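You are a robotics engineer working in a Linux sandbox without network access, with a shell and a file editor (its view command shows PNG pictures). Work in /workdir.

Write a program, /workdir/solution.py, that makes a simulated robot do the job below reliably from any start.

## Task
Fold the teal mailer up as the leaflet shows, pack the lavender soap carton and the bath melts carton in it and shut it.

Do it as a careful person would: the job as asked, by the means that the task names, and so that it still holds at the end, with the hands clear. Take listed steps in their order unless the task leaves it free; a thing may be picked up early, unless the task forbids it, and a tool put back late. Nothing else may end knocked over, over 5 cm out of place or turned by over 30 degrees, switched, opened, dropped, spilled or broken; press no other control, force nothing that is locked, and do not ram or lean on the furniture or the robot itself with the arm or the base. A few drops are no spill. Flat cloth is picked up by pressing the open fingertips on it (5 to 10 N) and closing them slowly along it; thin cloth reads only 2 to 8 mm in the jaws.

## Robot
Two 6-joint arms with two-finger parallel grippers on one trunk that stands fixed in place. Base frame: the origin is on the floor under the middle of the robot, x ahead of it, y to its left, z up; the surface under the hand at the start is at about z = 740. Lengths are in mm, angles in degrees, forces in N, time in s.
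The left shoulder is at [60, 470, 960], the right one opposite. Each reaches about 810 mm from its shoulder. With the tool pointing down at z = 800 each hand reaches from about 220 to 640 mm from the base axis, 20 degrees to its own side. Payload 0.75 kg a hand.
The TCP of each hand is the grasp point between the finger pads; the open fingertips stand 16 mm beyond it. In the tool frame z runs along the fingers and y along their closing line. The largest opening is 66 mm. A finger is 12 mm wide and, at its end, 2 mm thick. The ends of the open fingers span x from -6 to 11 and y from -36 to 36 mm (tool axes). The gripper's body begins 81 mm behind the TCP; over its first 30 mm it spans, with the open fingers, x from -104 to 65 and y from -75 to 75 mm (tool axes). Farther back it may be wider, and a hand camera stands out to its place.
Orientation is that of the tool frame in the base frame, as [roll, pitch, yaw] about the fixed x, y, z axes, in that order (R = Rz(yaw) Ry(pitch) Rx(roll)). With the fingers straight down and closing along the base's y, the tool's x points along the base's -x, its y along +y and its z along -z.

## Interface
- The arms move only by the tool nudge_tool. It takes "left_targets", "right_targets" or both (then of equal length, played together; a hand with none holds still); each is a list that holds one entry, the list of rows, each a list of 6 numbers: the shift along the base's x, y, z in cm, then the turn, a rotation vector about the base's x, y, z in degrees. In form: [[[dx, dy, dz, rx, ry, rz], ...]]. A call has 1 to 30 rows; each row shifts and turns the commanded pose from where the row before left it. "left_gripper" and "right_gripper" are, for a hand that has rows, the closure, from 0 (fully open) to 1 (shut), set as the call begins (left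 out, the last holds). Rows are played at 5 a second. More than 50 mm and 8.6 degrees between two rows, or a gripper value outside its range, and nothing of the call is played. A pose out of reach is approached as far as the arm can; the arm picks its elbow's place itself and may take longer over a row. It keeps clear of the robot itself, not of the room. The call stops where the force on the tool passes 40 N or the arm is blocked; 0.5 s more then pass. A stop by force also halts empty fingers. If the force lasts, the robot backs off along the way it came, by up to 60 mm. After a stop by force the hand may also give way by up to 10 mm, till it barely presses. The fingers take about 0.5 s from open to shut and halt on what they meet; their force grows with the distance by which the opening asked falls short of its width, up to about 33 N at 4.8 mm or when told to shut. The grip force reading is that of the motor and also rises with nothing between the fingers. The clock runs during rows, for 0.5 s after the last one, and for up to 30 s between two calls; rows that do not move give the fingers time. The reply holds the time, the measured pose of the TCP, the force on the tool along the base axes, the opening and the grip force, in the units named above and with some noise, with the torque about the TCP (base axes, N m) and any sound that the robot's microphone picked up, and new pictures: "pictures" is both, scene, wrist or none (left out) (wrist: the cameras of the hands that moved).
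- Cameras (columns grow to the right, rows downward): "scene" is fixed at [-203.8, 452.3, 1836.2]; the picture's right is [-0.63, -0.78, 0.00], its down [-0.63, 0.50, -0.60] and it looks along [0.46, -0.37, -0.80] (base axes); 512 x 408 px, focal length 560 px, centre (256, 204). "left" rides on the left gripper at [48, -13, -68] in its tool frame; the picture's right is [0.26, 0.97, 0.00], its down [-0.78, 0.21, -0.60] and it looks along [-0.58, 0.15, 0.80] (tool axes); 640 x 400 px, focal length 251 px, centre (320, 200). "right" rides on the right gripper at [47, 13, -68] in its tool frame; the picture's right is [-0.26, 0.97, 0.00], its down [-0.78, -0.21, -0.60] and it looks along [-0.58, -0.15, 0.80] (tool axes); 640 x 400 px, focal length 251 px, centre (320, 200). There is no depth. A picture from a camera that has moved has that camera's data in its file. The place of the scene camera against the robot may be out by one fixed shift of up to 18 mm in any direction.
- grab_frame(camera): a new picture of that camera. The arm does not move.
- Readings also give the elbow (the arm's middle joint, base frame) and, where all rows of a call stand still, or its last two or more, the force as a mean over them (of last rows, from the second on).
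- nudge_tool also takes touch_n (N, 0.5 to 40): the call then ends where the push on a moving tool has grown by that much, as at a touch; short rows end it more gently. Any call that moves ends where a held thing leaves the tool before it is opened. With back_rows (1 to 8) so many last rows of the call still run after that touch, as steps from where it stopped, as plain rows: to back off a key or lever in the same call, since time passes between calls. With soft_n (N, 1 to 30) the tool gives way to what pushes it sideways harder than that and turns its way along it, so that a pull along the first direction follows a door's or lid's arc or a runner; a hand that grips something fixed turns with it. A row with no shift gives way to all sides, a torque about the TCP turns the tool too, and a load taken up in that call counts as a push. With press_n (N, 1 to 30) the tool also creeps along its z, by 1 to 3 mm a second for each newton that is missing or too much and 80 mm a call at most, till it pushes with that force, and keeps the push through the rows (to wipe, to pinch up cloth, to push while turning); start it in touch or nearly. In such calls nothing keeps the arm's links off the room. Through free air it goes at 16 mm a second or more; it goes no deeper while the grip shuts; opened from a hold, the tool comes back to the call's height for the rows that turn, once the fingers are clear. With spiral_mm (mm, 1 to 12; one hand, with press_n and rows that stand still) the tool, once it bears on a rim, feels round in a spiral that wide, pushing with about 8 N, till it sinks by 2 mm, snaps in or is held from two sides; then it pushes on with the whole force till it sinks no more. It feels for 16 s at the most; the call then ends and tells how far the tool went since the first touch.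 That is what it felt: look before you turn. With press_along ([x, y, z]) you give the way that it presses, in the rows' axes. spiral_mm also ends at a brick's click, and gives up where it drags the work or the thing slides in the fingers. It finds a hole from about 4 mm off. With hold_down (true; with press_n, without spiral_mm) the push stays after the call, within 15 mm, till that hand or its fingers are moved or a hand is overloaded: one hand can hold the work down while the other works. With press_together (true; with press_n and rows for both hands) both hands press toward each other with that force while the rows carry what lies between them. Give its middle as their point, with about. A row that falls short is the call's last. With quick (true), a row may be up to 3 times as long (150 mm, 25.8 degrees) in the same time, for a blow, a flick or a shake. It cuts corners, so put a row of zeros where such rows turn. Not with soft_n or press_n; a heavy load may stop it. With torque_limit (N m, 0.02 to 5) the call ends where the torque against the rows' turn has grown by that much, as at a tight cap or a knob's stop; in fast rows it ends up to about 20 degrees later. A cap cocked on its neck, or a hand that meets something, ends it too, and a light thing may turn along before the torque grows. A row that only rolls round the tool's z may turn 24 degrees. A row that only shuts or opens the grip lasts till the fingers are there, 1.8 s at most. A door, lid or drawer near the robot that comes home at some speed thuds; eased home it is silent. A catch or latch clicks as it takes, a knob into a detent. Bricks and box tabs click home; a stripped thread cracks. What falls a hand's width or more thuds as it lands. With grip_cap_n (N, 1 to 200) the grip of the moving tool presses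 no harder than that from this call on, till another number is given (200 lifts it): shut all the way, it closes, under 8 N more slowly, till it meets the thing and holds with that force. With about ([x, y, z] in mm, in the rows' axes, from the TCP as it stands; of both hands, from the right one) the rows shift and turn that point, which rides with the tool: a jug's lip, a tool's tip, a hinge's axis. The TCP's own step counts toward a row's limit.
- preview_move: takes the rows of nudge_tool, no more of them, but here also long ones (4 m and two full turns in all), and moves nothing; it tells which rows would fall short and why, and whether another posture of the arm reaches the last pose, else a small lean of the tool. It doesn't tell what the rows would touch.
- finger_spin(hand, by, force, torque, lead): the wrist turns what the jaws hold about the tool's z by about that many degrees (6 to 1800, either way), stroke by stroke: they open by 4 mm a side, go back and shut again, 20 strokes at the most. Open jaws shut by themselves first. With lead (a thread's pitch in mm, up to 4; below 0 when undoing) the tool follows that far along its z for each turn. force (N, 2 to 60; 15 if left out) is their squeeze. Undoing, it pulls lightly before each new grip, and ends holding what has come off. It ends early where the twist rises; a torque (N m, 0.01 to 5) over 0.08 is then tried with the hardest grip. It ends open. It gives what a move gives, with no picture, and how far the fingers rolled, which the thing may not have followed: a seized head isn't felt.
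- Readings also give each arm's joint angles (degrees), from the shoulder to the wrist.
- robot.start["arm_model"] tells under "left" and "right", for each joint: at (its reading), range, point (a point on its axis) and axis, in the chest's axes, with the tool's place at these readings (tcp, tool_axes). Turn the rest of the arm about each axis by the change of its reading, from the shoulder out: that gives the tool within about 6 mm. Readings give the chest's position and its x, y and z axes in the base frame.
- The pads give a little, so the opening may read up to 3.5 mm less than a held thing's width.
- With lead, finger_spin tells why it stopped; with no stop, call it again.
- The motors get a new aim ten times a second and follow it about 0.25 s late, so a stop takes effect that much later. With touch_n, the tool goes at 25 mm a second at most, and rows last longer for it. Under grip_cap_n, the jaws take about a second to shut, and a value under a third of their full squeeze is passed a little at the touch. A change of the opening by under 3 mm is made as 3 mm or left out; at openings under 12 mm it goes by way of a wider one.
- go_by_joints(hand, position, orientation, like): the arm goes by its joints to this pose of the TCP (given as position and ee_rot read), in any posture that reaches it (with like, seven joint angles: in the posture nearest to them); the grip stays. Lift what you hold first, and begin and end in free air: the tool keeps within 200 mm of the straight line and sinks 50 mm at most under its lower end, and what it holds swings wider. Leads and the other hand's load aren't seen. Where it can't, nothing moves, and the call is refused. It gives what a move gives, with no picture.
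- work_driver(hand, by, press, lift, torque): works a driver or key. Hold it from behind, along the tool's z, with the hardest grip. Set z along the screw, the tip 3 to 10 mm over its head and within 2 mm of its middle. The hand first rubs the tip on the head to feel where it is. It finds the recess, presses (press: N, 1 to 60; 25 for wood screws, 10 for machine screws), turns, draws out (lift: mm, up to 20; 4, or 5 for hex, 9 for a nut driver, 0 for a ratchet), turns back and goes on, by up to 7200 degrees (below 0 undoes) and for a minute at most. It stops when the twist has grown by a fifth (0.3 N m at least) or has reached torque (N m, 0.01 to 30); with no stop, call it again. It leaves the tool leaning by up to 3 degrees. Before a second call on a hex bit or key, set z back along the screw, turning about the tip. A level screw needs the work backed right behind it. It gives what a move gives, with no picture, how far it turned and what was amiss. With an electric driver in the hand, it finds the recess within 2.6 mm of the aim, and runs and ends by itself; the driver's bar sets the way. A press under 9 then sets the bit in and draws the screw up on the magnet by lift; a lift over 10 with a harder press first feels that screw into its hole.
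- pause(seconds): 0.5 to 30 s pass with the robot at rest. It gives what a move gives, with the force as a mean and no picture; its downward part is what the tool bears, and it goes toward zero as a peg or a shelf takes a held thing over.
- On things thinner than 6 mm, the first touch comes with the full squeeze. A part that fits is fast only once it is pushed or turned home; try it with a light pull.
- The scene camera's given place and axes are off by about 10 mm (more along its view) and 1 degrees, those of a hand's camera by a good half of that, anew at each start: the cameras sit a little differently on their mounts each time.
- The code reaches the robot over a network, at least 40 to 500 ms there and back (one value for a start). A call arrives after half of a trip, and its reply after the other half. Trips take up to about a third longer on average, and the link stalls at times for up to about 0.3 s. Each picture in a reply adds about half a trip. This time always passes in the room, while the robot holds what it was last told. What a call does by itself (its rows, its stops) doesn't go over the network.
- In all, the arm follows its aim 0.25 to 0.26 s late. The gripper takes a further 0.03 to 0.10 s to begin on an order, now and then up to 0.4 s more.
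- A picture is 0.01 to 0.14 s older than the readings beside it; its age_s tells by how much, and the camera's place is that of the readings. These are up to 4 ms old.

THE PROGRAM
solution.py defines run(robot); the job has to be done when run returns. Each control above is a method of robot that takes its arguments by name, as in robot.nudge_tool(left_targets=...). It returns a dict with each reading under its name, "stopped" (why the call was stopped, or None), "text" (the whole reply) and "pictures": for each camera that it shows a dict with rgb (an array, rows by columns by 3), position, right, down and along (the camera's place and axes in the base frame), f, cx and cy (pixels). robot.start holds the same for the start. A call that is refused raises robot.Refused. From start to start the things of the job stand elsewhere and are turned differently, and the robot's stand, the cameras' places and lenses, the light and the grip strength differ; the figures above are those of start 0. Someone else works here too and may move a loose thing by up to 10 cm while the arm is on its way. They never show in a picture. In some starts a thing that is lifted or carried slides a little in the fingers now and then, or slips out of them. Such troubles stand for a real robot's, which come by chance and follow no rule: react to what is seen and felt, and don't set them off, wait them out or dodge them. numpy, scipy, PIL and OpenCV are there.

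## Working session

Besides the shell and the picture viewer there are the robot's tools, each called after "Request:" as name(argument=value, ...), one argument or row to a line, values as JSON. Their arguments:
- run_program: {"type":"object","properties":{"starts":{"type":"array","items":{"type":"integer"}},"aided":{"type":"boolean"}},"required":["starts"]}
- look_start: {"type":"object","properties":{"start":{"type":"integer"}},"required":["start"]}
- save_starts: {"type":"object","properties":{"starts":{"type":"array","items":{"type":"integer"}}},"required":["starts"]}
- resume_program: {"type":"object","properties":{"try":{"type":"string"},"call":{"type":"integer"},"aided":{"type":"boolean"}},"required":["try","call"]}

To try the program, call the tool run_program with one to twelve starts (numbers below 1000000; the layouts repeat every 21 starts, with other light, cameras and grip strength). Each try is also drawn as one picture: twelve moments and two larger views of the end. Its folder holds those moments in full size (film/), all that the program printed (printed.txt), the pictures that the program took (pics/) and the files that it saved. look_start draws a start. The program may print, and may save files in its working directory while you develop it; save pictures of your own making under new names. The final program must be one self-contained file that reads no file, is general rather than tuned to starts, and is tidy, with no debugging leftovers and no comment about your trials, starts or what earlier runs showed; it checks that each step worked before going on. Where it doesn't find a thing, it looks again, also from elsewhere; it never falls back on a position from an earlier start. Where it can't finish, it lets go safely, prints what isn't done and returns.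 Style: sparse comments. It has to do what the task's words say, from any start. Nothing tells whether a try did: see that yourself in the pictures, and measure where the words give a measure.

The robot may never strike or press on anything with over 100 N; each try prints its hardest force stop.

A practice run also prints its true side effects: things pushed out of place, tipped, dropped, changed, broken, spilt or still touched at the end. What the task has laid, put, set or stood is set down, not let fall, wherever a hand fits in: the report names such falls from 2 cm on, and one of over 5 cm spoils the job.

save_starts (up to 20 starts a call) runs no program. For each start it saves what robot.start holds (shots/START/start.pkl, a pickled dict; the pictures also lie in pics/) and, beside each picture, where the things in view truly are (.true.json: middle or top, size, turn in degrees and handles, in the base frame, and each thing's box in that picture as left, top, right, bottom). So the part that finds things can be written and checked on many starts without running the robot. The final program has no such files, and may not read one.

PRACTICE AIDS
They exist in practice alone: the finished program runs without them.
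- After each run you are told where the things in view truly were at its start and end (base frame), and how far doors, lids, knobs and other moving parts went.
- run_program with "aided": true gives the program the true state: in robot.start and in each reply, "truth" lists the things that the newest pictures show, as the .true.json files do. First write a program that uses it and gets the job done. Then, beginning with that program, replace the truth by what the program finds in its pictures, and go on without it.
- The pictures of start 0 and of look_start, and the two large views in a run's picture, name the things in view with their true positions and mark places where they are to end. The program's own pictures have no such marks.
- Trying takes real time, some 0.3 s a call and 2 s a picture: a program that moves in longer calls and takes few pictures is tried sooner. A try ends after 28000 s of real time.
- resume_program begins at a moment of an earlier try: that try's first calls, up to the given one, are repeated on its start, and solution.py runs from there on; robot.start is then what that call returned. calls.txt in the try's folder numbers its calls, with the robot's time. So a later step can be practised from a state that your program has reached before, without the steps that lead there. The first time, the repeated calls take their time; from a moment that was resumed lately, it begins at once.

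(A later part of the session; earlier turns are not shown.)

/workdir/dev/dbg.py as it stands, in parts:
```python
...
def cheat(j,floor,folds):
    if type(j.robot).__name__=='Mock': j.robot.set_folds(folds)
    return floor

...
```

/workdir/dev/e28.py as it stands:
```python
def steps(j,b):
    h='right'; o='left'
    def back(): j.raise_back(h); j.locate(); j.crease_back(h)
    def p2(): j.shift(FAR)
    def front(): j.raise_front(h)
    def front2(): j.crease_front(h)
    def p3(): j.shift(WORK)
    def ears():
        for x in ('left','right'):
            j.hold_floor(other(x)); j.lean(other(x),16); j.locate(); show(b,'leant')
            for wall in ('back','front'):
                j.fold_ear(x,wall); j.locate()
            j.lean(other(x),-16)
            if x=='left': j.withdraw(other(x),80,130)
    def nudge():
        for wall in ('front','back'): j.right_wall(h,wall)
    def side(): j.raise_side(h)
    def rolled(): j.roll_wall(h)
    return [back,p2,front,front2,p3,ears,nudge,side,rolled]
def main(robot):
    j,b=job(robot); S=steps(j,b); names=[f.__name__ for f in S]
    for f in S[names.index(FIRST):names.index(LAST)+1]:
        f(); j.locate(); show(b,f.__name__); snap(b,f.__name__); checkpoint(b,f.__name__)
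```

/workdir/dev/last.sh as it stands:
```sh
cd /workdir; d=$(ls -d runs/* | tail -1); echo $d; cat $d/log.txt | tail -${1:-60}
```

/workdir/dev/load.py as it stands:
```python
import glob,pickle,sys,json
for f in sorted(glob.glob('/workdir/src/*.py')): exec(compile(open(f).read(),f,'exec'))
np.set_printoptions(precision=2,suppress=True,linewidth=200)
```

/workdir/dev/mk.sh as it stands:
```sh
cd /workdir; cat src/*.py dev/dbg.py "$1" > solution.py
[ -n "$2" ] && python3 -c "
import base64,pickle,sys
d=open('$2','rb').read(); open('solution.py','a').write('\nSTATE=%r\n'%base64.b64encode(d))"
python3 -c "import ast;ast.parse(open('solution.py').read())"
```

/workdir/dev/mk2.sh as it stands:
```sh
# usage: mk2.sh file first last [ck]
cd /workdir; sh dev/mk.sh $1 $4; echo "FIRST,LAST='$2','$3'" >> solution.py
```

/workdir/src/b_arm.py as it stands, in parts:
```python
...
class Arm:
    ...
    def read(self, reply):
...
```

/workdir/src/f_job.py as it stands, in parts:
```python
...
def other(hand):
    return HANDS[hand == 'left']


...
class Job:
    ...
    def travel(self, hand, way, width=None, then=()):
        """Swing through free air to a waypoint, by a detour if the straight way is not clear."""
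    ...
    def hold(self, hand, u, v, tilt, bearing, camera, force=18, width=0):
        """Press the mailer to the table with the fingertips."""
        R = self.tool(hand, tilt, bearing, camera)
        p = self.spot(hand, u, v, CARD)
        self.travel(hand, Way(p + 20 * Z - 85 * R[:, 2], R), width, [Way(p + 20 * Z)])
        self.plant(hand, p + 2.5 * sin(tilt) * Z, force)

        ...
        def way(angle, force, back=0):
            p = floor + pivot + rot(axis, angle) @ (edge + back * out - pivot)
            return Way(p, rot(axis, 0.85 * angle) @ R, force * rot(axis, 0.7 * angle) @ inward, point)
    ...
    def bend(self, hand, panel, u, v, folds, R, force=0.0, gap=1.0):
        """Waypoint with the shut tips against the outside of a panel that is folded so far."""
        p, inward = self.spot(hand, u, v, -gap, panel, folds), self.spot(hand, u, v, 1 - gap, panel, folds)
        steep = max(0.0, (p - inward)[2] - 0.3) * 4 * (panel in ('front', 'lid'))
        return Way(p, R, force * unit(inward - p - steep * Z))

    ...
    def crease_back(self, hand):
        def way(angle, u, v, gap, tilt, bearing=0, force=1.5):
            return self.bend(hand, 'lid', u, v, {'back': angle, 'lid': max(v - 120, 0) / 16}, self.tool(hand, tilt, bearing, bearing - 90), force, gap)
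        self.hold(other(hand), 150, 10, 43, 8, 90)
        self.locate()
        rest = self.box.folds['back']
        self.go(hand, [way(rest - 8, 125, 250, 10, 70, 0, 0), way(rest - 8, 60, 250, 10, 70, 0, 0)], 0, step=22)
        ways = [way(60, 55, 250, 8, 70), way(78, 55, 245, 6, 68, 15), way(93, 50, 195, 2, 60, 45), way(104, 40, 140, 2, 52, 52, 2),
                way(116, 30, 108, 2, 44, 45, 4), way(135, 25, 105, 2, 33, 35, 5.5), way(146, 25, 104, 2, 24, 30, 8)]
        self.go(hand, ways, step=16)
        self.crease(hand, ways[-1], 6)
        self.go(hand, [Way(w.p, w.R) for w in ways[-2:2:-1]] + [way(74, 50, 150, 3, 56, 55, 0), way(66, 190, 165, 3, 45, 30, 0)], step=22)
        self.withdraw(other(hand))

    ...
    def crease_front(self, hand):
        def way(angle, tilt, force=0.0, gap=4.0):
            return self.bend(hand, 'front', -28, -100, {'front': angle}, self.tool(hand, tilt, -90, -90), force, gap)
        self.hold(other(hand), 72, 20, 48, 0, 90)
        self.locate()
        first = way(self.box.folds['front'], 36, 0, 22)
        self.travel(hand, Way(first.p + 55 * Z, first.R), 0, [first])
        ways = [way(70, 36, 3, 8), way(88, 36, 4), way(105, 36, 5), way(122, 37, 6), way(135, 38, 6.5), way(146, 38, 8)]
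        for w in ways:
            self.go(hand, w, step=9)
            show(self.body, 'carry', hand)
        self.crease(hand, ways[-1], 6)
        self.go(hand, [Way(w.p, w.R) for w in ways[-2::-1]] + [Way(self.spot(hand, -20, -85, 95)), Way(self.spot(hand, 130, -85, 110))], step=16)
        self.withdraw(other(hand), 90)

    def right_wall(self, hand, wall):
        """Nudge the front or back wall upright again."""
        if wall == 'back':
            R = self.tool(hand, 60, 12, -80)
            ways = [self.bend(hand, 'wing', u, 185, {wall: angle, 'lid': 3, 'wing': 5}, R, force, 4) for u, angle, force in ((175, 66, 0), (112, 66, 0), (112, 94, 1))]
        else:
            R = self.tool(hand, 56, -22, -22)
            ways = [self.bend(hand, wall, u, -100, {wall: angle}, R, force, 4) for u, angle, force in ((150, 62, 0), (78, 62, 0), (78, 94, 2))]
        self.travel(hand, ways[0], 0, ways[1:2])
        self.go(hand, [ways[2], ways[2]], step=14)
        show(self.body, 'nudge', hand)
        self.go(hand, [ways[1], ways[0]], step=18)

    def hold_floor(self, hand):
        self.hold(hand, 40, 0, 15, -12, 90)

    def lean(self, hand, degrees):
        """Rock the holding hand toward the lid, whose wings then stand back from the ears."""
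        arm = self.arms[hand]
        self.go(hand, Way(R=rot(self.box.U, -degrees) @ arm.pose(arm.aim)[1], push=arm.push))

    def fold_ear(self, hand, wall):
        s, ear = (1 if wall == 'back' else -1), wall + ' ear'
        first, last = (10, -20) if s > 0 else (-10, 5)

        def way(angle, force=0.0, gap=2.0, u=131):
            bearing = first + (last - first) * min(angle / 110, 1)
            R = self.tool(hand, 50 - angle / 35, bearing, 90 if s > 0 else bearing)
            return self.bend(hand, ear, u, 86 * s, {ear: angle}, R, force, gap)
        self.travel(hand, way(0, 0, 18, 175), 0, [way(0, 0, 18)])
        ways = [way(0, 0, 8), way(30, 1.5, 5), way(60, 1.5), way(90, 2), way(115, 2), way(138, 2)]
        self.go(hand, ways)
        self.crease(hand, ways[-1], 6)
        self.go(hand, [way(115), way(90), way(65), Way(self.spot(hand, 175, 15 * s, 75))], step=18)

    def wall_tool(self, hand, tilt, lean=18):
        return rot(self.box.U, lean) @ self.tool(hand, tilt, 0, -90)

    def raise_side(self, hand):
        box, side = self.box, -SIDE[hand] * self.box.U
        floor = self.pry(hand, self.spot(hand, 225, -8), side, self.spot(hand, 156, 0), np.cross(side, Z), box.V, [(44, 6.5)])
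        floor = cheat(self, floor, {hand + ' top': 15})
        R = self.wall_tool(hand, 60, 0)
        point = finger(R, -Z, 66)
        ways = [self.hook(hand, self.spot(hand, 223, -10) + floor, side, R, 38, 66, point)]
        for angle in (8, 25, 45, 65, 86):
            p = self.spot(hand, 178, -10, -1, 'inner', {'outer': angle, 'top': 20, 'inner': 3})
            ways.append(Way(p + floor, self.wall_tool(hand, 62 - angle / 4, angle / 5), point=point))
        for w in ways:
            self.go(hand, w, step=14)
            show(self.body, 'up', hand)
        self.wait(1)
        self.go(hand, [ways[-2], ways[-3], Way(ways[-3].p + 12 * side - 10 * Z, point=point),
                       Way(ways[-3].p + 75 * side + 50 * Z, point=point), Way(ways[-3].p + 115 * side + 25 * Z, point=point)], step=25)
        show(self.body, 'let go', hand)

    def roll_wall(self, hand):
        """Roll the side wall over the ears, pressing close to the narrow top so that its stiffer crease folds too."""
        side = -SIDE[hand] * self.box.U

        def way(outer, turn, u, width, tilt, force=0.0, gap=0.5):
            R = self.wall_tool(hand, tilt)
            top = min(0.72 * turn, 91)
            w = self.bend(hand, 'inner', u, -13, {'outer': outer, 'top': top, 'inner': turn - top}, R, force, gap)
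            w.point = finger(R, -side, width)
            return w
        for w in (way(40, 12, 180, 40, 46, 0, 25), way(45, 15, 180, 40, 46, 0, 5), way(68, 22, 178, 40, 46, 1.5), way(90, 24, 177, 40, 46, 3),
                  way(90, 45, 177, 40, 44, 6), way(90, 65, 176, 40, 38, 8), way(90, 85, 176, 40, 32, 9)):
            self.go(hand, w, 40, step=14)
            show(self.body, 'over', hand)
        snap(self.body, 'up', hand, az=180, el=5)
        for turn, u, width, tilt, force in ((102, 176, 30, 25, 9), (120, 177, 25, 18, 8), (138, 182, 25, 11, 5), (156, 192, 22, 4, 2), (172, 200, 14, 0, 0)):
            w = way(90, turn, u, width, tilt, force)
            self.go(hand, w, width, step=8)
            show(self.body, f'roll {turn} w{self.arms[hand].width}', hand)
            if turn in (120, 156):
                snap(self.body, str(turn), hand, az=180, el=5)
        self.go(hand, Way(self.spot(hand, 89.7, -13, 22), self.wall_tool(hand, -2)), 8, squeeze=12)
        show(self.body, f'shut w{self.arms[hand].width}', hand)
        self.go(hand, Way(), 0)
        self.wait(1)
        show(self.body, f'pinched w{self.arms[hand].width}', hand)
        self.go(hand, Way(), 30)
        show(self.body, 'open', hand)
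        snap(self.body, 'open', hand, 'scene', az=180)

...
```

Request:
resume_program(
  try="048_start15",
  call=263,
  aided=true,
)

```text
start 15: the program ran to its end; ended at 569 s after 24 calls; force stops 0; side effects: gift box is still touched; gift box right inner is still touched; picture: runs/052_start15/film.png
truly, at the start (base frame, mm): teal mailer middle [348.0, 19.0, 741.0], turned -96.0 degrees; lavender soap carton middle [535.0, 204.0, 749.0], turned 55.0 degrees; teal mailer inside top [352.0, 19.0, 743.0], turned -96.0 degrees; bath melts carton middle [442.0, -269.0, 749.0], turned -25.0 degrees; teal mailer right inner wall middle [327.0, -174.0, 741.0], turned to 0.0 degrees (shut 90.0, open 0.0); teal mailer right wall top middle [330.0, -140.0, 741.0], turned to 0.0 degrees (shut 90.0, open 0.0); teal mailer right outer wall middle [334.0, -105.0, 741.0], turned to -0.0 degrees (shut 90.0, open 0.0); teal mailer right front ear middle [249.0, -86.0, 741.0], turned to -0.0 degrees (shut 90.0, open 0.0); teal mailer right back ear middle [422.0, -105.0, 741.0], turned to 0.0 degrees (shut 90.0, open 0.0); teal mailer front wall middle [261.0, 29.0, 741.0], turned to 0.0 degrees (shut 90.0, open 0.0); teal mailer right lid wing middle [510.0, -105.0, 741.0], turned to 0.0 degrees (shut 90.0, open 0.0); teal mailer back wall middle [436.0, 9.0, 741.0], turned to -0.0 degrees (shut 90.0, open 0.0); teal mailer lid middle [521.0, 0.0, 741.0], turned to -0.0 degrees (shut 90.0, open 0.0); teal mailer left front ear middle [275.0, 143.0, 741.0], turned to -0.0 degrees (shut 90.0, open 0.0); teal mailer left outer wall middle [362.0, 143.0, 741.0], turned to -0.0 degrees (shut 90.0, open 0.0)
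truly, at the end (base frame, mm): teal mailer middle [406.0, 0.0, 741.0], turned -89.0 degrees; lavender soap carton middle [304.0, 429.0, 749.0], turned 90.0 degrees; teal mailer inside top [410.0, 0.0, 743.0], turned -89.0 degrees; bath melts carton middle [299.0, -430.0, 749.0], turned -90.0 degrees; teal mailer right inner wall middle [408.0, -79.0, 778.0], turned to 99.7 degrees (shut 90.0, open 0.0); teal mailer right outer wall middle [408.0, -94.0, 773.0], turned to 89.0 degrees (shut 90.0, open 0.0); teal mailer right front ear middle [372.0, -91.0, 775.0], turned to 89.3 degrees (shut 90.0, open 0.0); teal mailer right wall top middle [408.0, -92.0, 806.0], turned to 63.6 degrees (shut 90.0, open 0.0); teal mailer right back ear middle [443.0, -90.0, 774.0], turned to 89.3 degrees (shut 90.0, open 0.0); teal mailer left front ear middle [369.0, 92.0, 775.0], turned to 82.1 degrees (shut 90.0, open 0.0); teal mailer left back ear middle [440.0, 95.0, 774.0], turned to 79.4 degrees (shut 90.0, open 0.0); teal mailer front wall middle [346.0, -1.0, 772.0], turned to 82.2 degrees (shut 90.0, open 0.0); teal mailer back wall middle [467.0, 1.0, 773.0], turned to 83.0 degrees (shut 90.0, open 0.0); teal mailer left outer wall middle [404.0, 125.0, 742.0], turned to 0.0 degrees (shut 90.0, open 0.0); teal mailer right lid wing middle [477.0, -104.0, 859.0], turned to 2.0 degrees (shut 90.0, open 0.0); teal mailer left wall top middle [404.0, 159.0, 742.0], turned to -0.1 degrees (shut 90.0, open 0.0)
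truly, parts that move: teal mailer right inner wall turns from 90 (shut) to 0 (open) degrees: 0 at the start, 0 to 111.5 on the way, 99.7 at the end; teal mailer right wall top turns from 90 (shut) to 0 (open) degrees: 0 at the start, -0.1 to 75.3 on the way, 63.6 at the end; teal mailer right outer wall turns from 90 (shut) to 0 (open) degrees: -0 at the start, -0 to 92.5 on the way, 89 at the end; teal mailer right front ear turns from 90 (shut) to 0 (open) degrees: -0 at the start, -8.2 to 144.5 on the way, 89.3 at the end; teal mailer right back ear turns from 90 (shut) to 0 (open) degrees: 0 at the start, -8.8 to 143 on the way, 89.3 at the end; teal mailer front wall turns from 90 (shut) to 0 (open) degrees: 0 at the start, 0 to 138.9 on the way, 82.2 at the end; teal mailer right lid wing turns from 90 (shut) to 0 (open) degrees: 0 at the start, 0 to 15.3 on the way, 2 at the end; teal mailer back wall turns from 90 (shut) to 0 (open) degrees: -0 at the start, -0 to 88.8 on the way, 83 at the end
```

```bash
cd /workdir && sh dev/last.sh 100
```

```text
runs/052_start15
   ! 0 taken
#265 550s over r:e0,0,0 F-2,-1,2 | 406,-2 -89.0  BW=84 FW=81 LBE=79 LFE=82 RBE=84 RFE=85 RIW=18 ROW=44 RWT=4 
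#266 551s over r:e0,0,-1 F0,-1,-2 | 406,-2 -89.0  RLW=2 
#267 552s over r:e-1,2,0 F-1,-1,-3 | 406,-2 -89.0  RBE=86 ROW=72 
#268 553s over r:e-2,0,-2 F-2,-6,2 | 406,-2 -89.0  RBE=96 RFE=94 RIW=26 ROW=91 RWT=11 
#269 554s over r:e-2,0,-1 F-2,-6,4 | 406,-2 -89.0  RBE=112 RFE=105 RIW=32 RWT=19 
#270 555s over r:e-1,1,-2 F-1,-4,4 | 406,-2 -89.0  RWT=45 
#271 556s over r:e-1,-1,-3 F0,-2,3 | 406,-2 -89.0  RBE=102 RFE=98 RWT=67 
#273 558s roll 102 w30.4 r:e-1,-3,-2 F-3,-3,9 | 406,-2 -89.0  RBE=95 RIW=37 RWT=75 
#274 559s roll 120 w25.8 r:e1,-2,0 F-3,-2,9 | 406,-2 -89.0  RFE=96 RIW=51 
#276 560s roll 138 w25.8 r:e2,-2,2 F-1,-2,6 | 406,-2 -89.0  RBE=90 RFE=94 RIW=64 
#277 561s roll 156 w22.5 r:e5,-2,4 F-2,-3,6 | 406,-2 -89.0  RFE=91 RIW=79 RWT=74 
   ! 279 stopped in row 2 (right hand): the held thing left the tool; the commanded pose is now the measured one
#280 563s roll 172 w12.0 r:e6,-2,12 F-8,-12,19 | 406,-1 -89.0  RBE=92 RIW=101 RWT=71 
#281 565s shut w12.9 r:e7,1,15 F-6,-8,19 | 406,-1 -89.0   
#283 567s pinched w8.3 r:e8,0,15 F-7,-11,21 | 406,0 -89.0  RBE=90 RIW=112 RWT=68 
#284 568s open r:e3,2,3 F-2,-4,8 | 406,0 -89.0  RFE=89 RIW=100 ROW=89 RWT=64 
#287 568s rolled  | 406,0 -89.0  BW=83 FW=82 LBE=79 LFE=82 RBE=89 RFE=89 RIW=100 RLW=2 ROW=89 RWT=64 
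CHECKPOINT rolled 287 568.2
```

```bash
cd /workdir && ls runs/052_start15/pics | tail -14; python3 - <<'E'
import cv2,numpy as np,glob
fs=sorted(glob.glob('runs/052_start15/pics/*right.png'))[-4:]
ims=[cv2.resize(cv2.imread(f)[0:200,190:510],None,fx=2,fy=2,interpolation=cv2.INTER_CUBIC) for f in fs]
cv2.imwrite('tmp/m.png',np.vstack([np.hstack(ims[:2]),np.hstack(ims[2:])]))
E
```

```text
312_scene.json
312_scene.png
320_right.json
320_right.png
323_right.json
323_right.png
326_right.json
326_right.png
333_right.json
333_right.png
334_scene.json
334_scene.png
335_scene.json
335_scene.png
```

View /workdir/tmp/m.png

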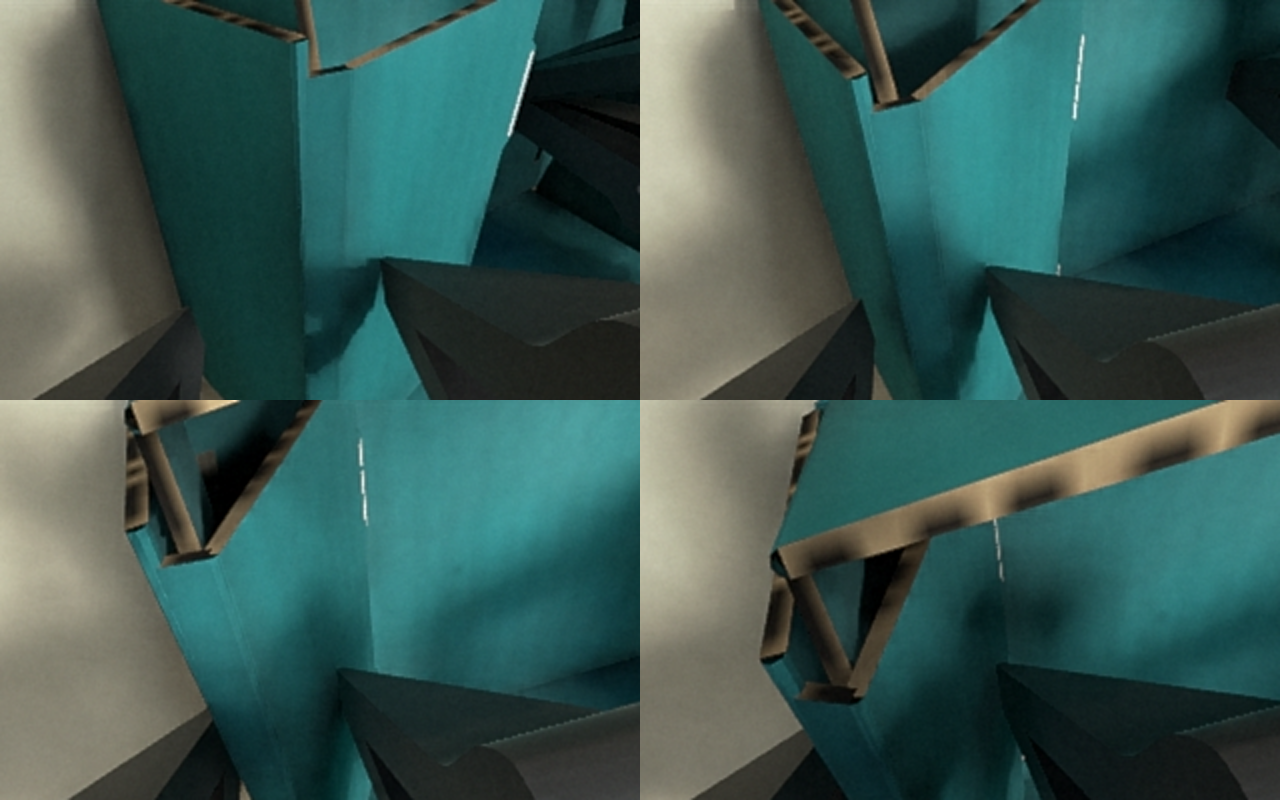

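```bash
cd /workdir && python3 - <<'E'
s=open('src/f_job.py').read()
s=s.replace("way(135, 25, 105, 2, 33, 35, 5.5), way(146, 25, 104, 2, 24, 30, 8)]","way(135, 25, 105, 2, 33, 35, 5.5), way(153, 25, 104, 2, 22, 30, 11)]")
s=s.replace("way(135, 38, 6.5), way(146, 38, 8)]","way(138, 38, 6.5), way(157, 38, 11)]")
s=s.replace("self.hold(hand, 40, 0, 15, -12, 90)","self.hold(hand, 40, -8, 17, -30, 90)")
s=s.replace("(112, 66, 0), (112, 94, 1))","(112, 66, 0), (112, 100, 1))").replace("(78, 62, 0), (78, 94, 2))","(78, 62, 0), (78, 102, 2))")
s=s.replace("""        self.travel(hand, way(0, 0, 18, 175), 0, [way(0, 0, 18)])
        ways = [way(0, 0, 8), way(30, 1.5, 5),""","""        rest = min(self.box.folds[f'{hand} {ear}'], 0)
        self.travel(hand, way(rest, 0, 16, 175), 0, [way(rest, 0, 16)])
        ways = [way(rest, 0, 6), way(5, 1, 5), way(30, 1.5, 5),""")
s=s.replace("first + (last - first) * min(angle / 110, 1)","first + (last - first) * np.clip(angle / 110, 0, 1)")
open('src/f_job.py','w').write(s)
s=open('dev/e28.py').read()
s=s.replace("j.lean(other(x),16)","j.lean(other(x),24)").replace("j.lean(other(x),-16)","j.lean(other(x),-24)")
open('dev/e28.py','w').write(s)
E
cat dev/mock.py
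```

```text
"""Offline stand-in (my own guess of the physics) for designing motions. usage: python3 dev/mock.py [x y yaw] ; runs solution.py"""
import sys,os,pickle,copy,time,mujoco,numpy as np,cv2
from scipy.spatial import ConvexHull
exec(open('/workdir/dev/load.py').read())
def f(a): return ' '.join('%.6g'%x for x in np.ravel(a))
MESH=[];HULL={}
def geom(name,pts,attr):
    pts=np.array(pts,float); MESH.append(f'<mesh name="{name}" vertex="{f(pts/1000)}"/>'); HULL[name]=pts
    return f'<geom name="{name}" type="mesh" mesh="{name}" {attr}/>'
def boxp(x,y,z): return [(a,b,c) for a in x for b in y for c in z]
def build(x,y,yaw,cartons,mu=1.1,mut=.5):
    MESH.clear(); s=''; act=''; eq=''
    for h in HANDS:
        p,R,pts,axes,_=chain(h,np.zeros(6)); last=np.zeros(3); A=f'contype="{2 if h=="left" else 4}" conaffinity="{1+(4 if h=="left" else 2)}" friction="{mu}" mass="0"'
        for j in range(6):
            K=STIFFNESS[j]*57.3
            s+=f'<body name="{h}{j}" pos="{f((pts[j]-last)/1000)}" gravcomp="1"><inertial pos="0 0 0" mass=".4" diaginertia=".002 .002 .002"/><joint name="{h}{j}" axis="{f(axes[j])}" armature=".05" damping="{K*.08}" frictionloss="{STIFFNESS[j]*(PLAY[j]+3*PLAY_LOADED[j])}" solimpfriction=".99 .999 .001" solreffriction=".004 1"/>'
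            act+=f'<position joint="{h}{j}" kp="{K}"/>'; last=pts[j]
            if j in(1,2,3): s+=geom(f'{h[0]}_link{j}',[e+vec(a,b,c) for e in (np.zeros(3),pts[j+1]-pts[j]) for a,b,c in boxp((-22,22),(-35,35),(-22,22))],A)
        s+=f'<body name="{h}tool" pos="{f((p-last)/1000)}" xyaxes="{f(R[:,0])} {f(R[:,1])}" gravcomp="1">'
        s+=geom(h[0]+'_rail',boxp((-30,33),(-75,75),(-111,-75)),A)+geom(h[0]+'_motor',boxp((-30,30),(-35,35),(-200,-111)),A)+geom(h[0]+'_bracket',boxp((-104,-30),(-23,23),(-140,-81)),A)
        s+=geom(h[0]+'_cam',boxp((33,65),np.array((-25,25))-13*SIDE[h],(-111,-76)),A)
        for g,n in((1,'p'),(-1,'m')):
            s+=f'<body name="{h}f{n}" gravcomp="1"><inertial pos="0 0 0" mass=".08" diaginertia="1e-4 1e-4 1e-4"/><joint name="{h}f{n}" type="slide" axis="0 {g} 0" damping="80" armature=".5"/>'
            s+=geom(f'{h[0]}_tip{n}',boxp((-1,9),(0,2*g),(16,))+boxp((-6,14),(.5*g,6.5*g),(1,)),A)
            s+=geom(f'{h[0]}_finger{n}',boxp((-6,14),(.5*g,6.5*g),(1,))+boxp((-23,29),(2.3*g,22*g),(-50,)),A)+geom(f'{h[0]}_carr{n}',boxp((-23,29),(3*g,25*g),(-50,))+boxp((-23,29),(3*g,42*g),(-81,-100)),A)+'</body>'
            act+=f'<position joint="{h}f{n}" kp="14000" forcerange="-33 33"/>'
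        eq+=f'<joint joint1="{h}fp" joint2="{h}fm" solref=".004 1"/>'
        s+='</body>'*7
    def panel(n,origin):
        parent,at,axis,out=PANELS[n]; o=f'<body name="{n}" pos="{f((at-origin)/1000)}">' if parent else f'<body name="base" pos="{x/1000} {y/1000} .7414" euler="0 0 {yaw}">'
        lim=155
        o+=f'<joint name="{n}" axis="{f(axis)}" range="-30 {lim}" damping=".002" armature="2e-5" solreflimit=".004 1" solimplimit=".99 .999 .001"/>' if parent else '<freejoint/>'
        o+=geom(n,[vec(u,v,w)-at for u,v in out for w in(0,CARD)],f'density="180" friction="{mut}"')
        return o+''.join(panel(c,at) for c in PANELS if PANELS[c][0]==n)+'</body>'
    s+=panel('base',None)
    for n,(cx,cy,cyaw,size) in cartons.items():
        s+=f'<body name="{n}" pos="{cx/1000} {cy/1000} {.74+size[2]/2000}" euler="0 0 {cyaw}"><freejoint/>'+geom(n,boxp(*[(-d/2,d/2) for d in size]),f'mass=".05" friction="{mut}"')+'</body>'
    HULL['table']=np.array(boxp((100,900),(-700,700),(739,740)))
    s+=f'<geom name="table" type="plane" size="2 2 1" pos="0 0 .74" friction="{mut}"/><body name="deck">'+geom('deck',boxp((-100,185),(-400,400),(825,845)),'')+'</body>'
    ex=''.join(f'<exclude body1="{h} outer" body2="{h} inner"/><exclude body1="base" body2="{h} inner"/>' for h in HANDS)
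    for h in HANDS: eq+=''.join(f'<joint name="{h} {n}" joint1="{h} {n}" polycoef="1.5708 0 0 0 0" active="false" solref=".02 1"/>' for n in('outer','top','inner'))
    return mujoco.MjModel.from_xml_string(f'<mujoco><option timestep=".001" integrator="implicitfast" cone="elliptic" impratio="10"/><default><geom solref=".004 1" solimp=".97 .995 .001"/></default><asset>{"".join(MESH)}</asset><worldbody>{s}</worldbody><contact>{ex}</contact><equality>{eq}</equality><actuator>{act}</actuator></mujoco>')
LONG={'front':'front wall','back':'back wall','lid':'lid','tuck':'tuck flap'}
for h in HANDS: LONG.update({f'{h} outer':f'{h} outer wall',f'{h} top':f'{h} wall top',f'{h} inner':f'{h} inner wall',f'{h} front ear':f'{h} front ear',f'{h} back ear':f'{h} back ear',f'{h} wing':f'{h} lid wing'})
class Mock:
    class Refused(Exception): pass
    mock=True
    def __init__(s,x=348,y=19,yaw=-96,cartons={},stiff=1,folds=None,**k):
        s.m=m=build(x,y,yaw,cartons,**k); s.d=d=mujoco.MjData(m); s.cartons=cartons
        s.qa={h:[m.joint(f'{h}{j}').qposadr[0] for j in range(6)] for h in HANDS}; s.names=list(LONG); s.ha=np.array([m.joint(n).qposadr[0] for n in s.names]); s.hj=[m.joint(n).id for n in s.names]
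        s.k=stiff*1e-3*np.array([np.ptp(PANELS[n][3]@np.abs(PANELS[n][2][:2])) for n in s.names]); s.rest=np.zeros(len(s.k)); s.most=s.rest.copy()
        s.cmd={};s.q={};s.lag={};s.w={};s.wl={};s.cap={};s.frames=[];s.seen={}
        for h in HANDS:
            q=vec(41,12,88,0,80,41); s.q[h]=q; s.lag[h]=q.copy(); s.cmd[h]=forward(h,q); d.qpos[s.qa[h]]=np.radians(q); s.w[h]=s.wl[h]=66.
            for n in 'pm': d.qpos[m.joint(f'{h}f{n}').qposadr[0]]=.033
        if folds:
            for h in HANDS:
                q=vec(20,0,100,0,80,20); s.q[h]=q; s.lag[h]=q.copy(); s.cmd[h]=forward(h,q); d.qpos[s.qa[h]]=np.radians(q)
            s.set_folds(folds)
        s.spin(.3); s.start=s.reply()
    def set_folds(s,folds,rest=None):
        for n,a in folds.items():
            i=s.names.index(n); s.d.qpos[s.ha[i]]=np.radians(a); s.rest[i]=(rest or {}).get(n,a); s.most[i]=s.rest[i]/.6
        s.spin(.5); s.start=s.reply()
    def force(s,h):
        i=8*HANDS.index(h); J=jacobian(h,np.degrees(s.d.qpos[s.qa[h]]))[2].copy(); J[:3]/=1000
        d=s.d; t=d.qfrc_constraint.copy(); k=d.efc_type==1; t[d.efc_id[k]]-=.8*d.efc_force[k]
        return np.linalg.solve(J@J.T+1e-6*np.eye(6),J@t[i:i+6])
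    def spin(s,T,goal=None):
        m,d=s.m,s.d; n=int(round(T/.02)); q0=dict(s.q); ft=np.zeros(6)
        for k in range(n):
            for i,h in enumerate(HANDS):
                if goal and h in goal: s.q[h]=q0[h]+(goal[h]-q0[h])*(k+1)/n
                s.lag[h]+=(s.q[h]-s.lag[h])*.02/.12
                if k%5==0: w=weight_torque(h,s.lag[h]); s.cap[h]=SAG*w; m.dof_frictionloss[8*i:8*i+6]=STIFFNESS*(PLAY+PLAY_LOADED*np.abs(w))
                d.ctrl[8*i:8*i+6]=np.radians(s.lag[h]+s.cap[h]); s.wl[h]+=np.clip(s.w[h]-s.wl[h],-2.6,2.6); d.ctrl[8*i+6:8*i+8]=(s.wl[h]-(2 if s.wl[h]<.1 else 0))/2000
            a=np.degrees(d.qpos[s.ha]); s.most=np.maximum(s.most,a)
            s.rest=np.maximum(s.rest,.52*(a-9)); s.rest+=np.maximum(np.minimum(.6*a,a-8)-s.rest,0)*.02/3.5; s.rest=np.minimum(s.rest,a+10+.4*s.most)
            m.qpos_spring[s.ha]=np.radians(s.rest); m.jnt_stiffness[s.hj]=s.k*(.95+.0035*s.most)/np.radians(np.maximum(9,s.most-.52*(s.most-9)))
            mujoco.mj_step(m,d,20)
            for h in HANDS:
                e=[m.equality(f'{h} {x}').id for x in('outer','top','inner')]
                if not d.eq_active[e[0]]:
                    b=d.body(f'{h} inner'); t=d.body('base').xmat.reshape(3,3).T@(b.xpos+b.xmat.reshape(3,3)@vec(-.0635*SIDE[h],0,0)-d.body('base').xpos)*1000
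                    if abs(t[0])>84.5 and t[2]<1.5 and abs(a[s.names.index(h+' outer')]-90)<8: d.eq_active[e]=1; s.sound='click'
            if k%3==0:
                for c in range(d.ncon):
                    g=[m.geom(x).name for x in d.contact[c].geom]
                    if any(x[1]=='_' for x in g) or 'deck' in g:
                        mujoco.mj_contactForce(m,d,c,ft); key='~'.join(sorted(g,key=lambda x:x[1]!='_')); s.seen[key]=max(s.seen.get(key,0),np.linalg.norm(ft[:3]))
            if goal and k%3==0 and max(np.linalg.norm(s.force(h)[:3]) for h in goal)>40: return 'force'
    def reply(s,stopped=None):
        d=s.d; r=dict(time=round(d.time,1),stopped=stopped,text=(stopped or '')+getattr(s,'sound','') or 'time',pictures={}); s.sound=''
        for h in HANDS:
            q=np.degrees(d.qpos[s.qa[h]]); p,R=forward(h,q); F=s.force(h)
            r.update({h+'_position':p,h+'_ee_rot':Rotation.from_matrix(R).as_euler('xyz',degrees=True),h+'_joint angles':np.insert(q,2,0),h+'_force':F[:3],h+'_torque':F[3:],h+'_gripper_width':round(2000*d.joint(h+'fp').qpos[0],1),h+'_grip_force':0})
        def item(n,name): b=d.body(n); R=b.xmat.reshape(3,3); return dict(name=name,centre=list(b.xpos*1000),yaw=round(np.degrees(np.arctan2(R[1,0],R[0,0])),1),tilt=round(np.degrees(np.arccos(min(1,R[2,2])))))
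        r['truth']=[item('base','teal mailer')]+[item(n,n) for n in s.cartons]+[dict(name='teal mailer '+LONG[n],now=np.degrees(d.qpos[a])) for n,a in zip(s.names,s.ha)]
        return r
    def nudge_tool(s,**k):
        rows={h:k[h+'_targets'][0] for h in HANDS if h+'_targets' in k}; stop=None
        for h in rows:
            if h+'_gripper' in k: s.w[h]=66*(1-k[h+'_gripper'])
        for i in range(len(next(iter(rows.values())))):
            goal={}
            for h in rows:
                x=np.array(rows[h][i]); p,R=s.cmd[h]; s.cmd[h]=p+x[:3]*10,exp_rot(np.radians(x[3:]))@R; goal[h]=inverse(h,*s.cmd[h],s.q[h])[0]
            stop=s.spin(.2,goal)
            if stop:
                for h in rows: s.q[h]=np.degrees(s.d.qpos[s.qa[h]]); s.cmd[h]=forward(h,s.q[h])
                break
        s.spin(.6); return s.reply(stop)
    def go_by_joints(s,hand,position,orientation,like):
        s.cmd[hand]=np.array(position),Rotation.from_euler('xyz',orientation,degrees=True).as_matrix()
        s.spin(1.5,{hand:inverse(hand,*s.cmd[hand],np.delete(np.array(like),2))[0]}); s.spin(.6); return s.reply()
    def pause(s,seconds): s.spin(seconds); return s.reply()
    def grab_frame(s,camera): return s.reply()
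    def contacts(s):
        o=' '.join(f'{k}:{v:.0f}' for k,v in s.seen.items() if v>.3 and not ('_tip' in k and v>4 and ('base' in k or 'outer' in k))); s.seen={}; return o
    def draw(s,tag='',az=200,el=30,sc=1.0):
        d=s.d; c=d.body('base').xpos*1000+60*Z; a,e=np.radians([az,el]); back=vec(np.cos(a)*np.cos(e),np.sin(a)*np.cos(e),np.sin(e)); r=unit(np.cross(Z,back)); up=np.cross(back,r)
        W,H=480,340; im=np.full((H,W,3),(200,215,220),'u1'); zb=np.full((H,W),-1e9); yy,xx=np.mgrid[:H,:W]
        for n,pts in HULL.items():
            if n in('table','deck') or 'link1' in n: continue
            b=d.body(s.m.geom(n).bodyid[0]); P=pts@b.xmat.reshape(3,3).T+b.xpos*1000-c; hull=ConvexHull(P); S=np.c_[W/2+sc*P@r,H/2-sc*P@up,P@back]
            col=vec(90,90,200) if n[:2]=='l_' else vec(200,110,90) if n[:2]=='r_' else vec(190,180,40) if n in PANELS else vec(40,200,230)
            for t,eqn in zip(hull.simplices,hull.equations):
                if eqn[:3]@back<.01: continue
                mk=np.zeros((H,W),'u1'); cv2.fillConvexPoly(mk,(S[t,:2]*16).astype('i4'),1,8,4); i=np.nonzero(mk)
                if not len(i[0]): continue
                z=np.clip(np.c_[i[1],i[0],np.ones(len(i[0]))]@np.linalg.lstsq(np.c_[S[t,:2],np.ones(3)],S[t,2],rcond=None)[0],S[t,2].min(),S[t,2].max()); ok=z>zb[i]; i=i[0][ok],i[1][ok]
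                zb[i]=z[ok]; im[i]=col*(.65+.35*eqn[:3]@unit(vec(-.4,.5,.8)))
        cv2.putText(im,tag,(4,14),0,.45,(0,0,0),1); s.frames.append(im)
    def save(s,cols=3):
        fr=s.frames+[s.frames[0]*0]*(-len(s.frames)%cols)
        cv2.imwrite('/workdir/tmp/m.png',np.vstack([np.hstack(fr[i:i+cols]) for i in range(0,len(fr),cols)]))
if __name__=='__main__':
    os.chdir('/workdir/tmp'); open('log.txt','w'); ns={'__name__':'sol'}; exec(compile(open('../solution.py').read(),'solution.py','exec'),ns)
    ns['CAL15']={h:([0.]*6,[0.]*3) for h in HANDS}
    R=Mock(**eval('dict(%s)'%' '.join(sys.argv[1:]))); t=time.time(); ns['run'](R)
    print(open('log.txt').read(),R.contacts(),{h:np.degrees(R.d.qpos[R.qa[h]]).round() for h in HANDS},f'real {time.time()-t:.0f}s')
    if R.frames: R.save()
```

```bash
cd /workdir && sh dev/mk2.sh dev/e28.py ears rolled && python3 dev/mock.py "x=405,y=0,yaw=-90,stiff=1.2,folds={'back':90,'front':89,'left back ear':-22,'right back ear':-22,'left front ear':-18,'right front ear':-18}" | cut -c1-260
```

```text
#9 16s leant  | 405,0 -90.0  BW=75 FW=89 LBE=-10 LFE=-10 RBE=-10 RFE=-10 r_cam~lid:1
      short -0.2 2.0
#13 37s crease 2.0 short -0.9 l:e4,3,0 F-3,4,1 | 405,0 -90.1  LBE=141 r_cam~lid:2 l_fingerp~left back ear:2 l_tipp~left back ear:2 l_tipm~left back ear:2
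      short -6.7 2.0
#19 61s crease 2.0 short -7.5 l:e-6,-4,-1 F-2,2,2 | 425,-16 -99.3  BW=71 FW=98 LBE=82 LFE=4 l_tipp~left back ear:2 l_tipm~left back ear:2 r_cam~lid:2 l_fingerp~left front ear:2 l_tipp~left front ear:16 l_tipm~left front ear:16 r_fingerp~front:1 r_cam~right win
#29 79s leant  | 420,-13 -100.0  BW=72 FW=89 LBE=82 RBE=-10 RFE=-10 l_fingerp~left front ear:2 r_cam~right wing:2 l_tipp~left front ear:0 l_cam~lid:2
      short -0.5 2.0
#33 99s crease 2.0 short -0.6 r:e0,1,-2 F-3,-3,0 | 421,-13 -99.7  RBE=139 l_cam~lid:4 r_fingerm~right back ear:3 r_tipm~right back ear:4 r_tipp~right back ear:3
      short -8.5 2.0
#39 122s crease 2.0 short -12.1 r:e-10,8,0 F-3,0,2 | 437,-2 -95.3  FW=110 RBE=81 RFE=4 r_tipp~right back ear:2 r_tipm~right back ear:2 l_cam~lid:3 r_fingerm~right front ear:5 r_tipm~right front ear:14 r_tipp~right front ear:14 l_fingerm~front:4 l_cam~left wing
#43 126s ears  | 437,-3 -95.2  BW=90 FW=89 LBE=82 RBE=81 l_cam~left wing:2 r_fingerm~right front ear:5 r_tipm~right front ear:2
CHECKPOINT ears 43 126.0
#45 131s nudge r:e2,-2,-1 F-4,-4,2 | 435,-2 -94.6  FW=101 r_tipp~front:3 r_tipm~front:3 l_fingerm~front:3 l_carrm~front:3
#49 143s nudge r:e4,-4,-2 F7,0,-2 | 432,-4 -96.1  BW=92 FW=89 L=8 RLW=8 r_tipp~front:1 r_tipm~front:1 r_fingerp~right wing:2 r_tipp~right wing:2 r_tipm~right wing:2
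#51 145s nudge  | 432,-4 -96.2  BW=90 FW=89 LBE=82 RBE=81 r_tipp~right wing:2 r_tipm~right wing:2 r_fingerp~right wing:1
CHECKPOINT nudge 51 145.2
#58 164s pried 44 slip 10.0 floor 0.4 r:e-6,13,-2 F-3,-3,1 | 432,-3 -95.2  RIW=5 RWT=9 r_tipp~table:22 r_tipp~right inner:9
#59 167s eased r:e0,0,0 F3,2,-1 | 432,-3 -95.2   
#61 174s low r:e0,0,0 F-2,-1,2 | 432,-3 -95.1  RWT=15 
#62 176s up r:e0,0,0 F-2,-1,2 | 432,-3 -95.1   
#63 177s up r:e0,-2,-3 F3,1,-5 | 432,-2 -95.1  RIW=9 ROW=2 RWT=22 r_fingerm~right inner:1 r_tipm~right inner:3
#64 178s up r:e0,-6,-6 F3,-2,-5 | 432,-2 -94.7  RIW=17 RWT=45 r_tipm~right inner:6
#65 179s up r:e3,-6,-4 F-1,-3,-4 | 433,-1 -94.1  RIW=23 RWT=68 r_tipm~right inner:6
#66 180s up r:e0,0,0 F-1,-1,-2 | 433,-1 -94.0  RIW=11 RWT=35 r_tipm~right inner:4
#67 182s up r:e0,0,0 F-3,-3,1 | 433,-1 -94.0   
#69 185s let go r:e0,0,0 F1,0,2 | 433,-1 -94.0   
#70 185s side  | 433,-1 -94.0  BW=90 FW=89 LBE=82 RBE=81 RIW=11 RWT=35 
CHECKPOINT side 70 185.3
#71 188s over r:e0,0,0 F-2,-1,2 | 433,-1 -94.0   
#72 189s over r:e1,-1,0 F-1,-1,-2 | 433,-1 -94.0  RIW=13 ROW=2 RWT=39 r_tipm~right inner:1
#73 190s over r:e2,-5,-3 F0,-4,-4 | 433,-1 -93.9  RIW=27 RWT=71 r_tipm~right inner:5
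#74 191s over r:e1,-2,-2 F-5,-3,3 | 433,-1 -93.8  RIW=40 RWT=91 r_tipm~right inner:5
#75 192s over r:e-1,0,-2 F0,-5,2 | 433,-1 -93.8  RIW=44 RWT=93 r_tipm~right inner:4
#76 193s over r:e-4,0,-7 F1,-2,1 | 433,-1 -93.8  RIW=49 r_tipm~right inner:5
#77 194s over r:e-3,-3,-7 F-5,-3,3 | 433,-1 -93.8  RIW=51 r_tipm~right inner:4
#78 195s roll 102 w30.0 r:e0,-11,-10 F-4,-3,3 | 433,-1 -93.8   r_tipm~right inner:4
#79 196s roll 120 w25.0 r:e3,-15,-9 F-5,-3,3 | 433,0 -93.8  RWT=92 r_tipm~right inner:3
#80 197s roll 138 w25.1 r:e7,-15,-5 F-5,-4,3 | 433,0 -93.8   r_tipm~right inner:3
#81 198s roll 156 w22.1 r:e14,-14,6 F-5,-8,10 | 433,0 -93.7  BW=88 RIW=53 ROW=2 r_tipm~right inner:3 r_bracket~right wing:9
#82 199s roll 172 w14.1 r:e21,-12,15 F-4,-11,15 | 433,0 -93.5  BW=86 RIW=56 r_bracket~right wing:14 r_tipm~right inner:3
#83 200s shut w8.0 r:e24,-10,21 F-4,-14,18 | 433,1 -93.3  RIW=30 RWT=54 r_bracket~right wing:17 r_tipm~right inner:3 l_rail~r_rail:21 r_bracket~lid:9
#85 202s pinched w3.3 r:e24,-10,21 F-2,-15,15 | 434,1 -93.2  RBE=78 r_bracket~lid:11 r_bracket~right wing:10 l_rail~r_rail:20 r_tipp~right back ear:36 r_tipm~right back ear:33
#86 202s open r:e25,-9,20 F-1,-10,17 | 434,1 -93.1  RBE=81 l_rail~r_rail:19 r_bracket~lid:9 r_bracket~right wing:11 r_tipp~right back ear:10 r_tipm~right back ear:9
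#87 202s rolled  | 434,1 -93.1  BW=85 FW=89 LBE=82 RBE=81 RIW=30 RWT=54 
CHECKPOINT rolled 87 202.5
  {'left': array([  49.,   48.,   75.,    6.,   43., -143.]), 'right': array([ 51.,  40.,  83., -23.,  49.,  73.])} real 52s
```

```bash
cd /workdir && python3 - <<'E'
s=open('src/f_job.py').read()
s=s.replace("return self.bend(hand, ear, u, 86 * s, {ear: angle}, R, force, gap)","return self.bend(hand, ear, u, 86 if s > 0 else -73 - min(max(angle - 50, 0) / 4, 12), {ear: angle}, R, force, gap)")
s=s.replace("def wall_tool(self, hand, tilt, lean=18)","def wall_tool(self, hand, tilt, lean=23)").replace("'inner', u, -13,","'inner', u, -10,").replace("89.7, -13, 22)","89.7, -10, 26)")
s=s.replace("floor = cheat(self, floor, {hand + ' top': 15})","floor = cheat(self, floor, {hand + ' top': 4, hand + ' inner': 16})")
open('src/f_job.py','w').write(s)
E
sh dev/mk2.sh dev/e28.py ears rolled && python3 dev/mock.py "x=405,y=0,yaw=-90,stiff=1.2,folds={'back':90,'front':89,'left back ear':-22,'right back ear':-22,'left front ear':-18,'right front ear':-18}" | cut -c1-260
```

```text
#9 16s leant  | 405,0 -90.0  BW=75 FW=89 LBE=-10 LFE=-10 RBE=-10 RFE=-10 r_cam~lid:1
      short -0.2 2.0
#13 37s crease 2.0 short -0.9 l:e4,3,0 F-3,4,1 | 405,0 -90.1  LBE=141 r_cam~lid:2 l_fingerp~left back ear:2 l_tipp~left back ear:2 l_tipm~left back ear:2
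      short -0.0 2.0
#19 60s crease 2.0 short -0.9 l:e-1,0,-3 F-1,3,1 | 406,0 -89.9  FW=83 LBE=82 LFE=138 l_tipp~left back ear:2 l_tipm~left back ear:2 r_cam~lid:1 l_fingerp~left front ear:2 l_tipp~left front ear:3 l_tipm~left front ear:3
#29 78s leant  | 405,-1 -89.9  BW=74 FW=89 LBE=82 LFE=80 RBE=-10 RFE=-10 l_tipp~left front ear:1 l_tipm~left front ear:1 r_cam~lid:2 l_cam~lid:2
      short 0.1 2.0
#33 99s crease 2.0 short -0.8 r:e1,0,-3 F-4,-2,3 | 405,-1 -89.6  RBE=139 l_cam~lid:4 r_fingerm~right back ear:7 r_tipm~right back ear:5 r_tipp~right back ear:3
      short 0.1 2.0
#39 123s crease 2.0 short -0.7 r:e-1,-1,-3 F-1,-3,1 | 407,0 -89.8  FW=82 RBE=81 RFE=137 r_tipp~right back ear:2 r_tipm~right back ear:2 l_cam~lid:3 r_fingerm~right front ear:2 r_tipp~right front ear:2 r_tipm~right front ear:2
#43 127s ears  | 407,0 -89.7  BW=90 FW=89 LBE=82 LFE=80 RBE=81 RFE=80 l_cam~lid:3 r_tipp~right front ear:1 r_tipm~right front ear:1
CHECKPOINT ears 43 126.8
#45 131s nudge r:e-4,-1,-3 F-6,-4,1 | 407,2 -88.8  FW=92 r_tipp~front:3 r_fingerm~front:6 r_tipm~front:3
#49 143s nudge r:e5,-4,-2 F7,0,-2 | 404,0 -90.9  BW=92 FW=89 L=8 RLW=8 r_tipp~front:3 r_tipm~front:2 r_fingerm~front:2 r_fingerp~right wing:1 r_tipp~right wing:3 r_tipm~right wing:3
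#51 145s nudge  | 404,0 -91.0  BW=90 FW=89 LBE=82 LFE=80 RBE=81 RFE=80 r_tipp~right wing:2 r_tipm~right wing:2 r_fingerp~right wing:1
CHECKPOINT nudge 51 145.2
#58 164s pried 44 slip 10.5 floor 0.4 r:e-7,13,-2 F-2,-3,1 | 405,2 -89.8  RIW=5 RWT=9 r_tipp~table:15 r_tipp~right inner:9
#59 167s eased r:e0,0,0 F3,2,-1 | 404,3 -89.9   
#61 174s low r:e0,0,0 F-2,-1,2 | 405,4 -89.9  RIW=16 RWT=4 
#62 176s up r:e0,0,0 F-2,-1,2 | 405,4 -89.9   
#63 177s up r:e1,-2,-1 F3,0,-3 | 405,4 -89.8  RIW=19 ROW=6 RWT=6 r_fingerm~right inner:1 r_tipm~right inner:2
#64 178s up r:e2,-3,-2 F4,0,-3 | 405,4 -89.4  RIW=20 ROW=20 r_tipm~right inner:3
#65 179s up r:e4,-5,-1 F2,-3,-3 | 405,5 -89.2  BW=87 FW=87 RBE=82 RFE=82 ROW=38 RWT=8 r_tipm~right inner:4
#66 180s up r:e7,-6,-1 F-3,-4,0 | 405,5 -89.2  RBE=86 RFE=85 ROW=57 r_tipm~right inner:5
#67 182s up r:e7,-5,0 F1,-6,1 | 405,5 -89.2  RBE=88 RFE=88 ROW=79 r_tipm~right inner:5
#69 185s let go r:e0,0,0 F1,0,2 | 405,5 -89.3  RBE=82 RFE=83 RIW=16 ROW=39 RWT=4 r_tipm~right inner:5
#70 185s side  | 405,5 -89.3  BW=87 FW=88 LBE=82 LFE=80 RBE=82 RFE=83 RIW=16 ROW=39 RWT=4 
CHECKPOINT side 70 185.3
#71 188s over r:e0,0,0 F-2,-1,2 | 405,6 -89.3   
#72 189s over r:e0,0,0 F-1,-1,-2 | 405,6 -89.3  ROW=42 r_fingerp~right inner:0 r_tipp~right inner:1
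#73 190s over r:e2,-1,1 F0,-2,-2 | 405,6 -89.3  RBE=87 RFE=87 RIW=19 ROW=68 RWT=6 r_tipp~right inner:3
#74 191s over r:e2,-1,0 F-5,-4,4 | 405,6 -89.3  BW=89 RBE=90 RFE=90 ROW=90 r_tipp~right inner:5
#75 192s over r:e2,-1,0 F-7,-6,6 | 405,6 -89.3  RIW=28 RWT=18 r_tipp~right inner:8
#76 193s over r:e1,0,0 F4,-4,5 | 405,6 -89.4  RWT=40 r_tipp~right inner:9
#77 194s over r:e1,-1,-1 F-1,-2,7 | 405,6 -89.4  RIW=31 RWT=62 r_tipp~right inner:10
EXC Failed('the right arm cannot reach [397. -71. 807.] (0, [ 46.  27. 111.  39.   8.   2.])') main:892 rolled:887 roll_wall:719 go:422 move:786 move:246 plan:239
  {'left': array([  51.,   43.,   86.,    4.,   34., -131.]), 'right': array([ 44.,  27., 113.,  75.,   9., -34.])} real 52s
```

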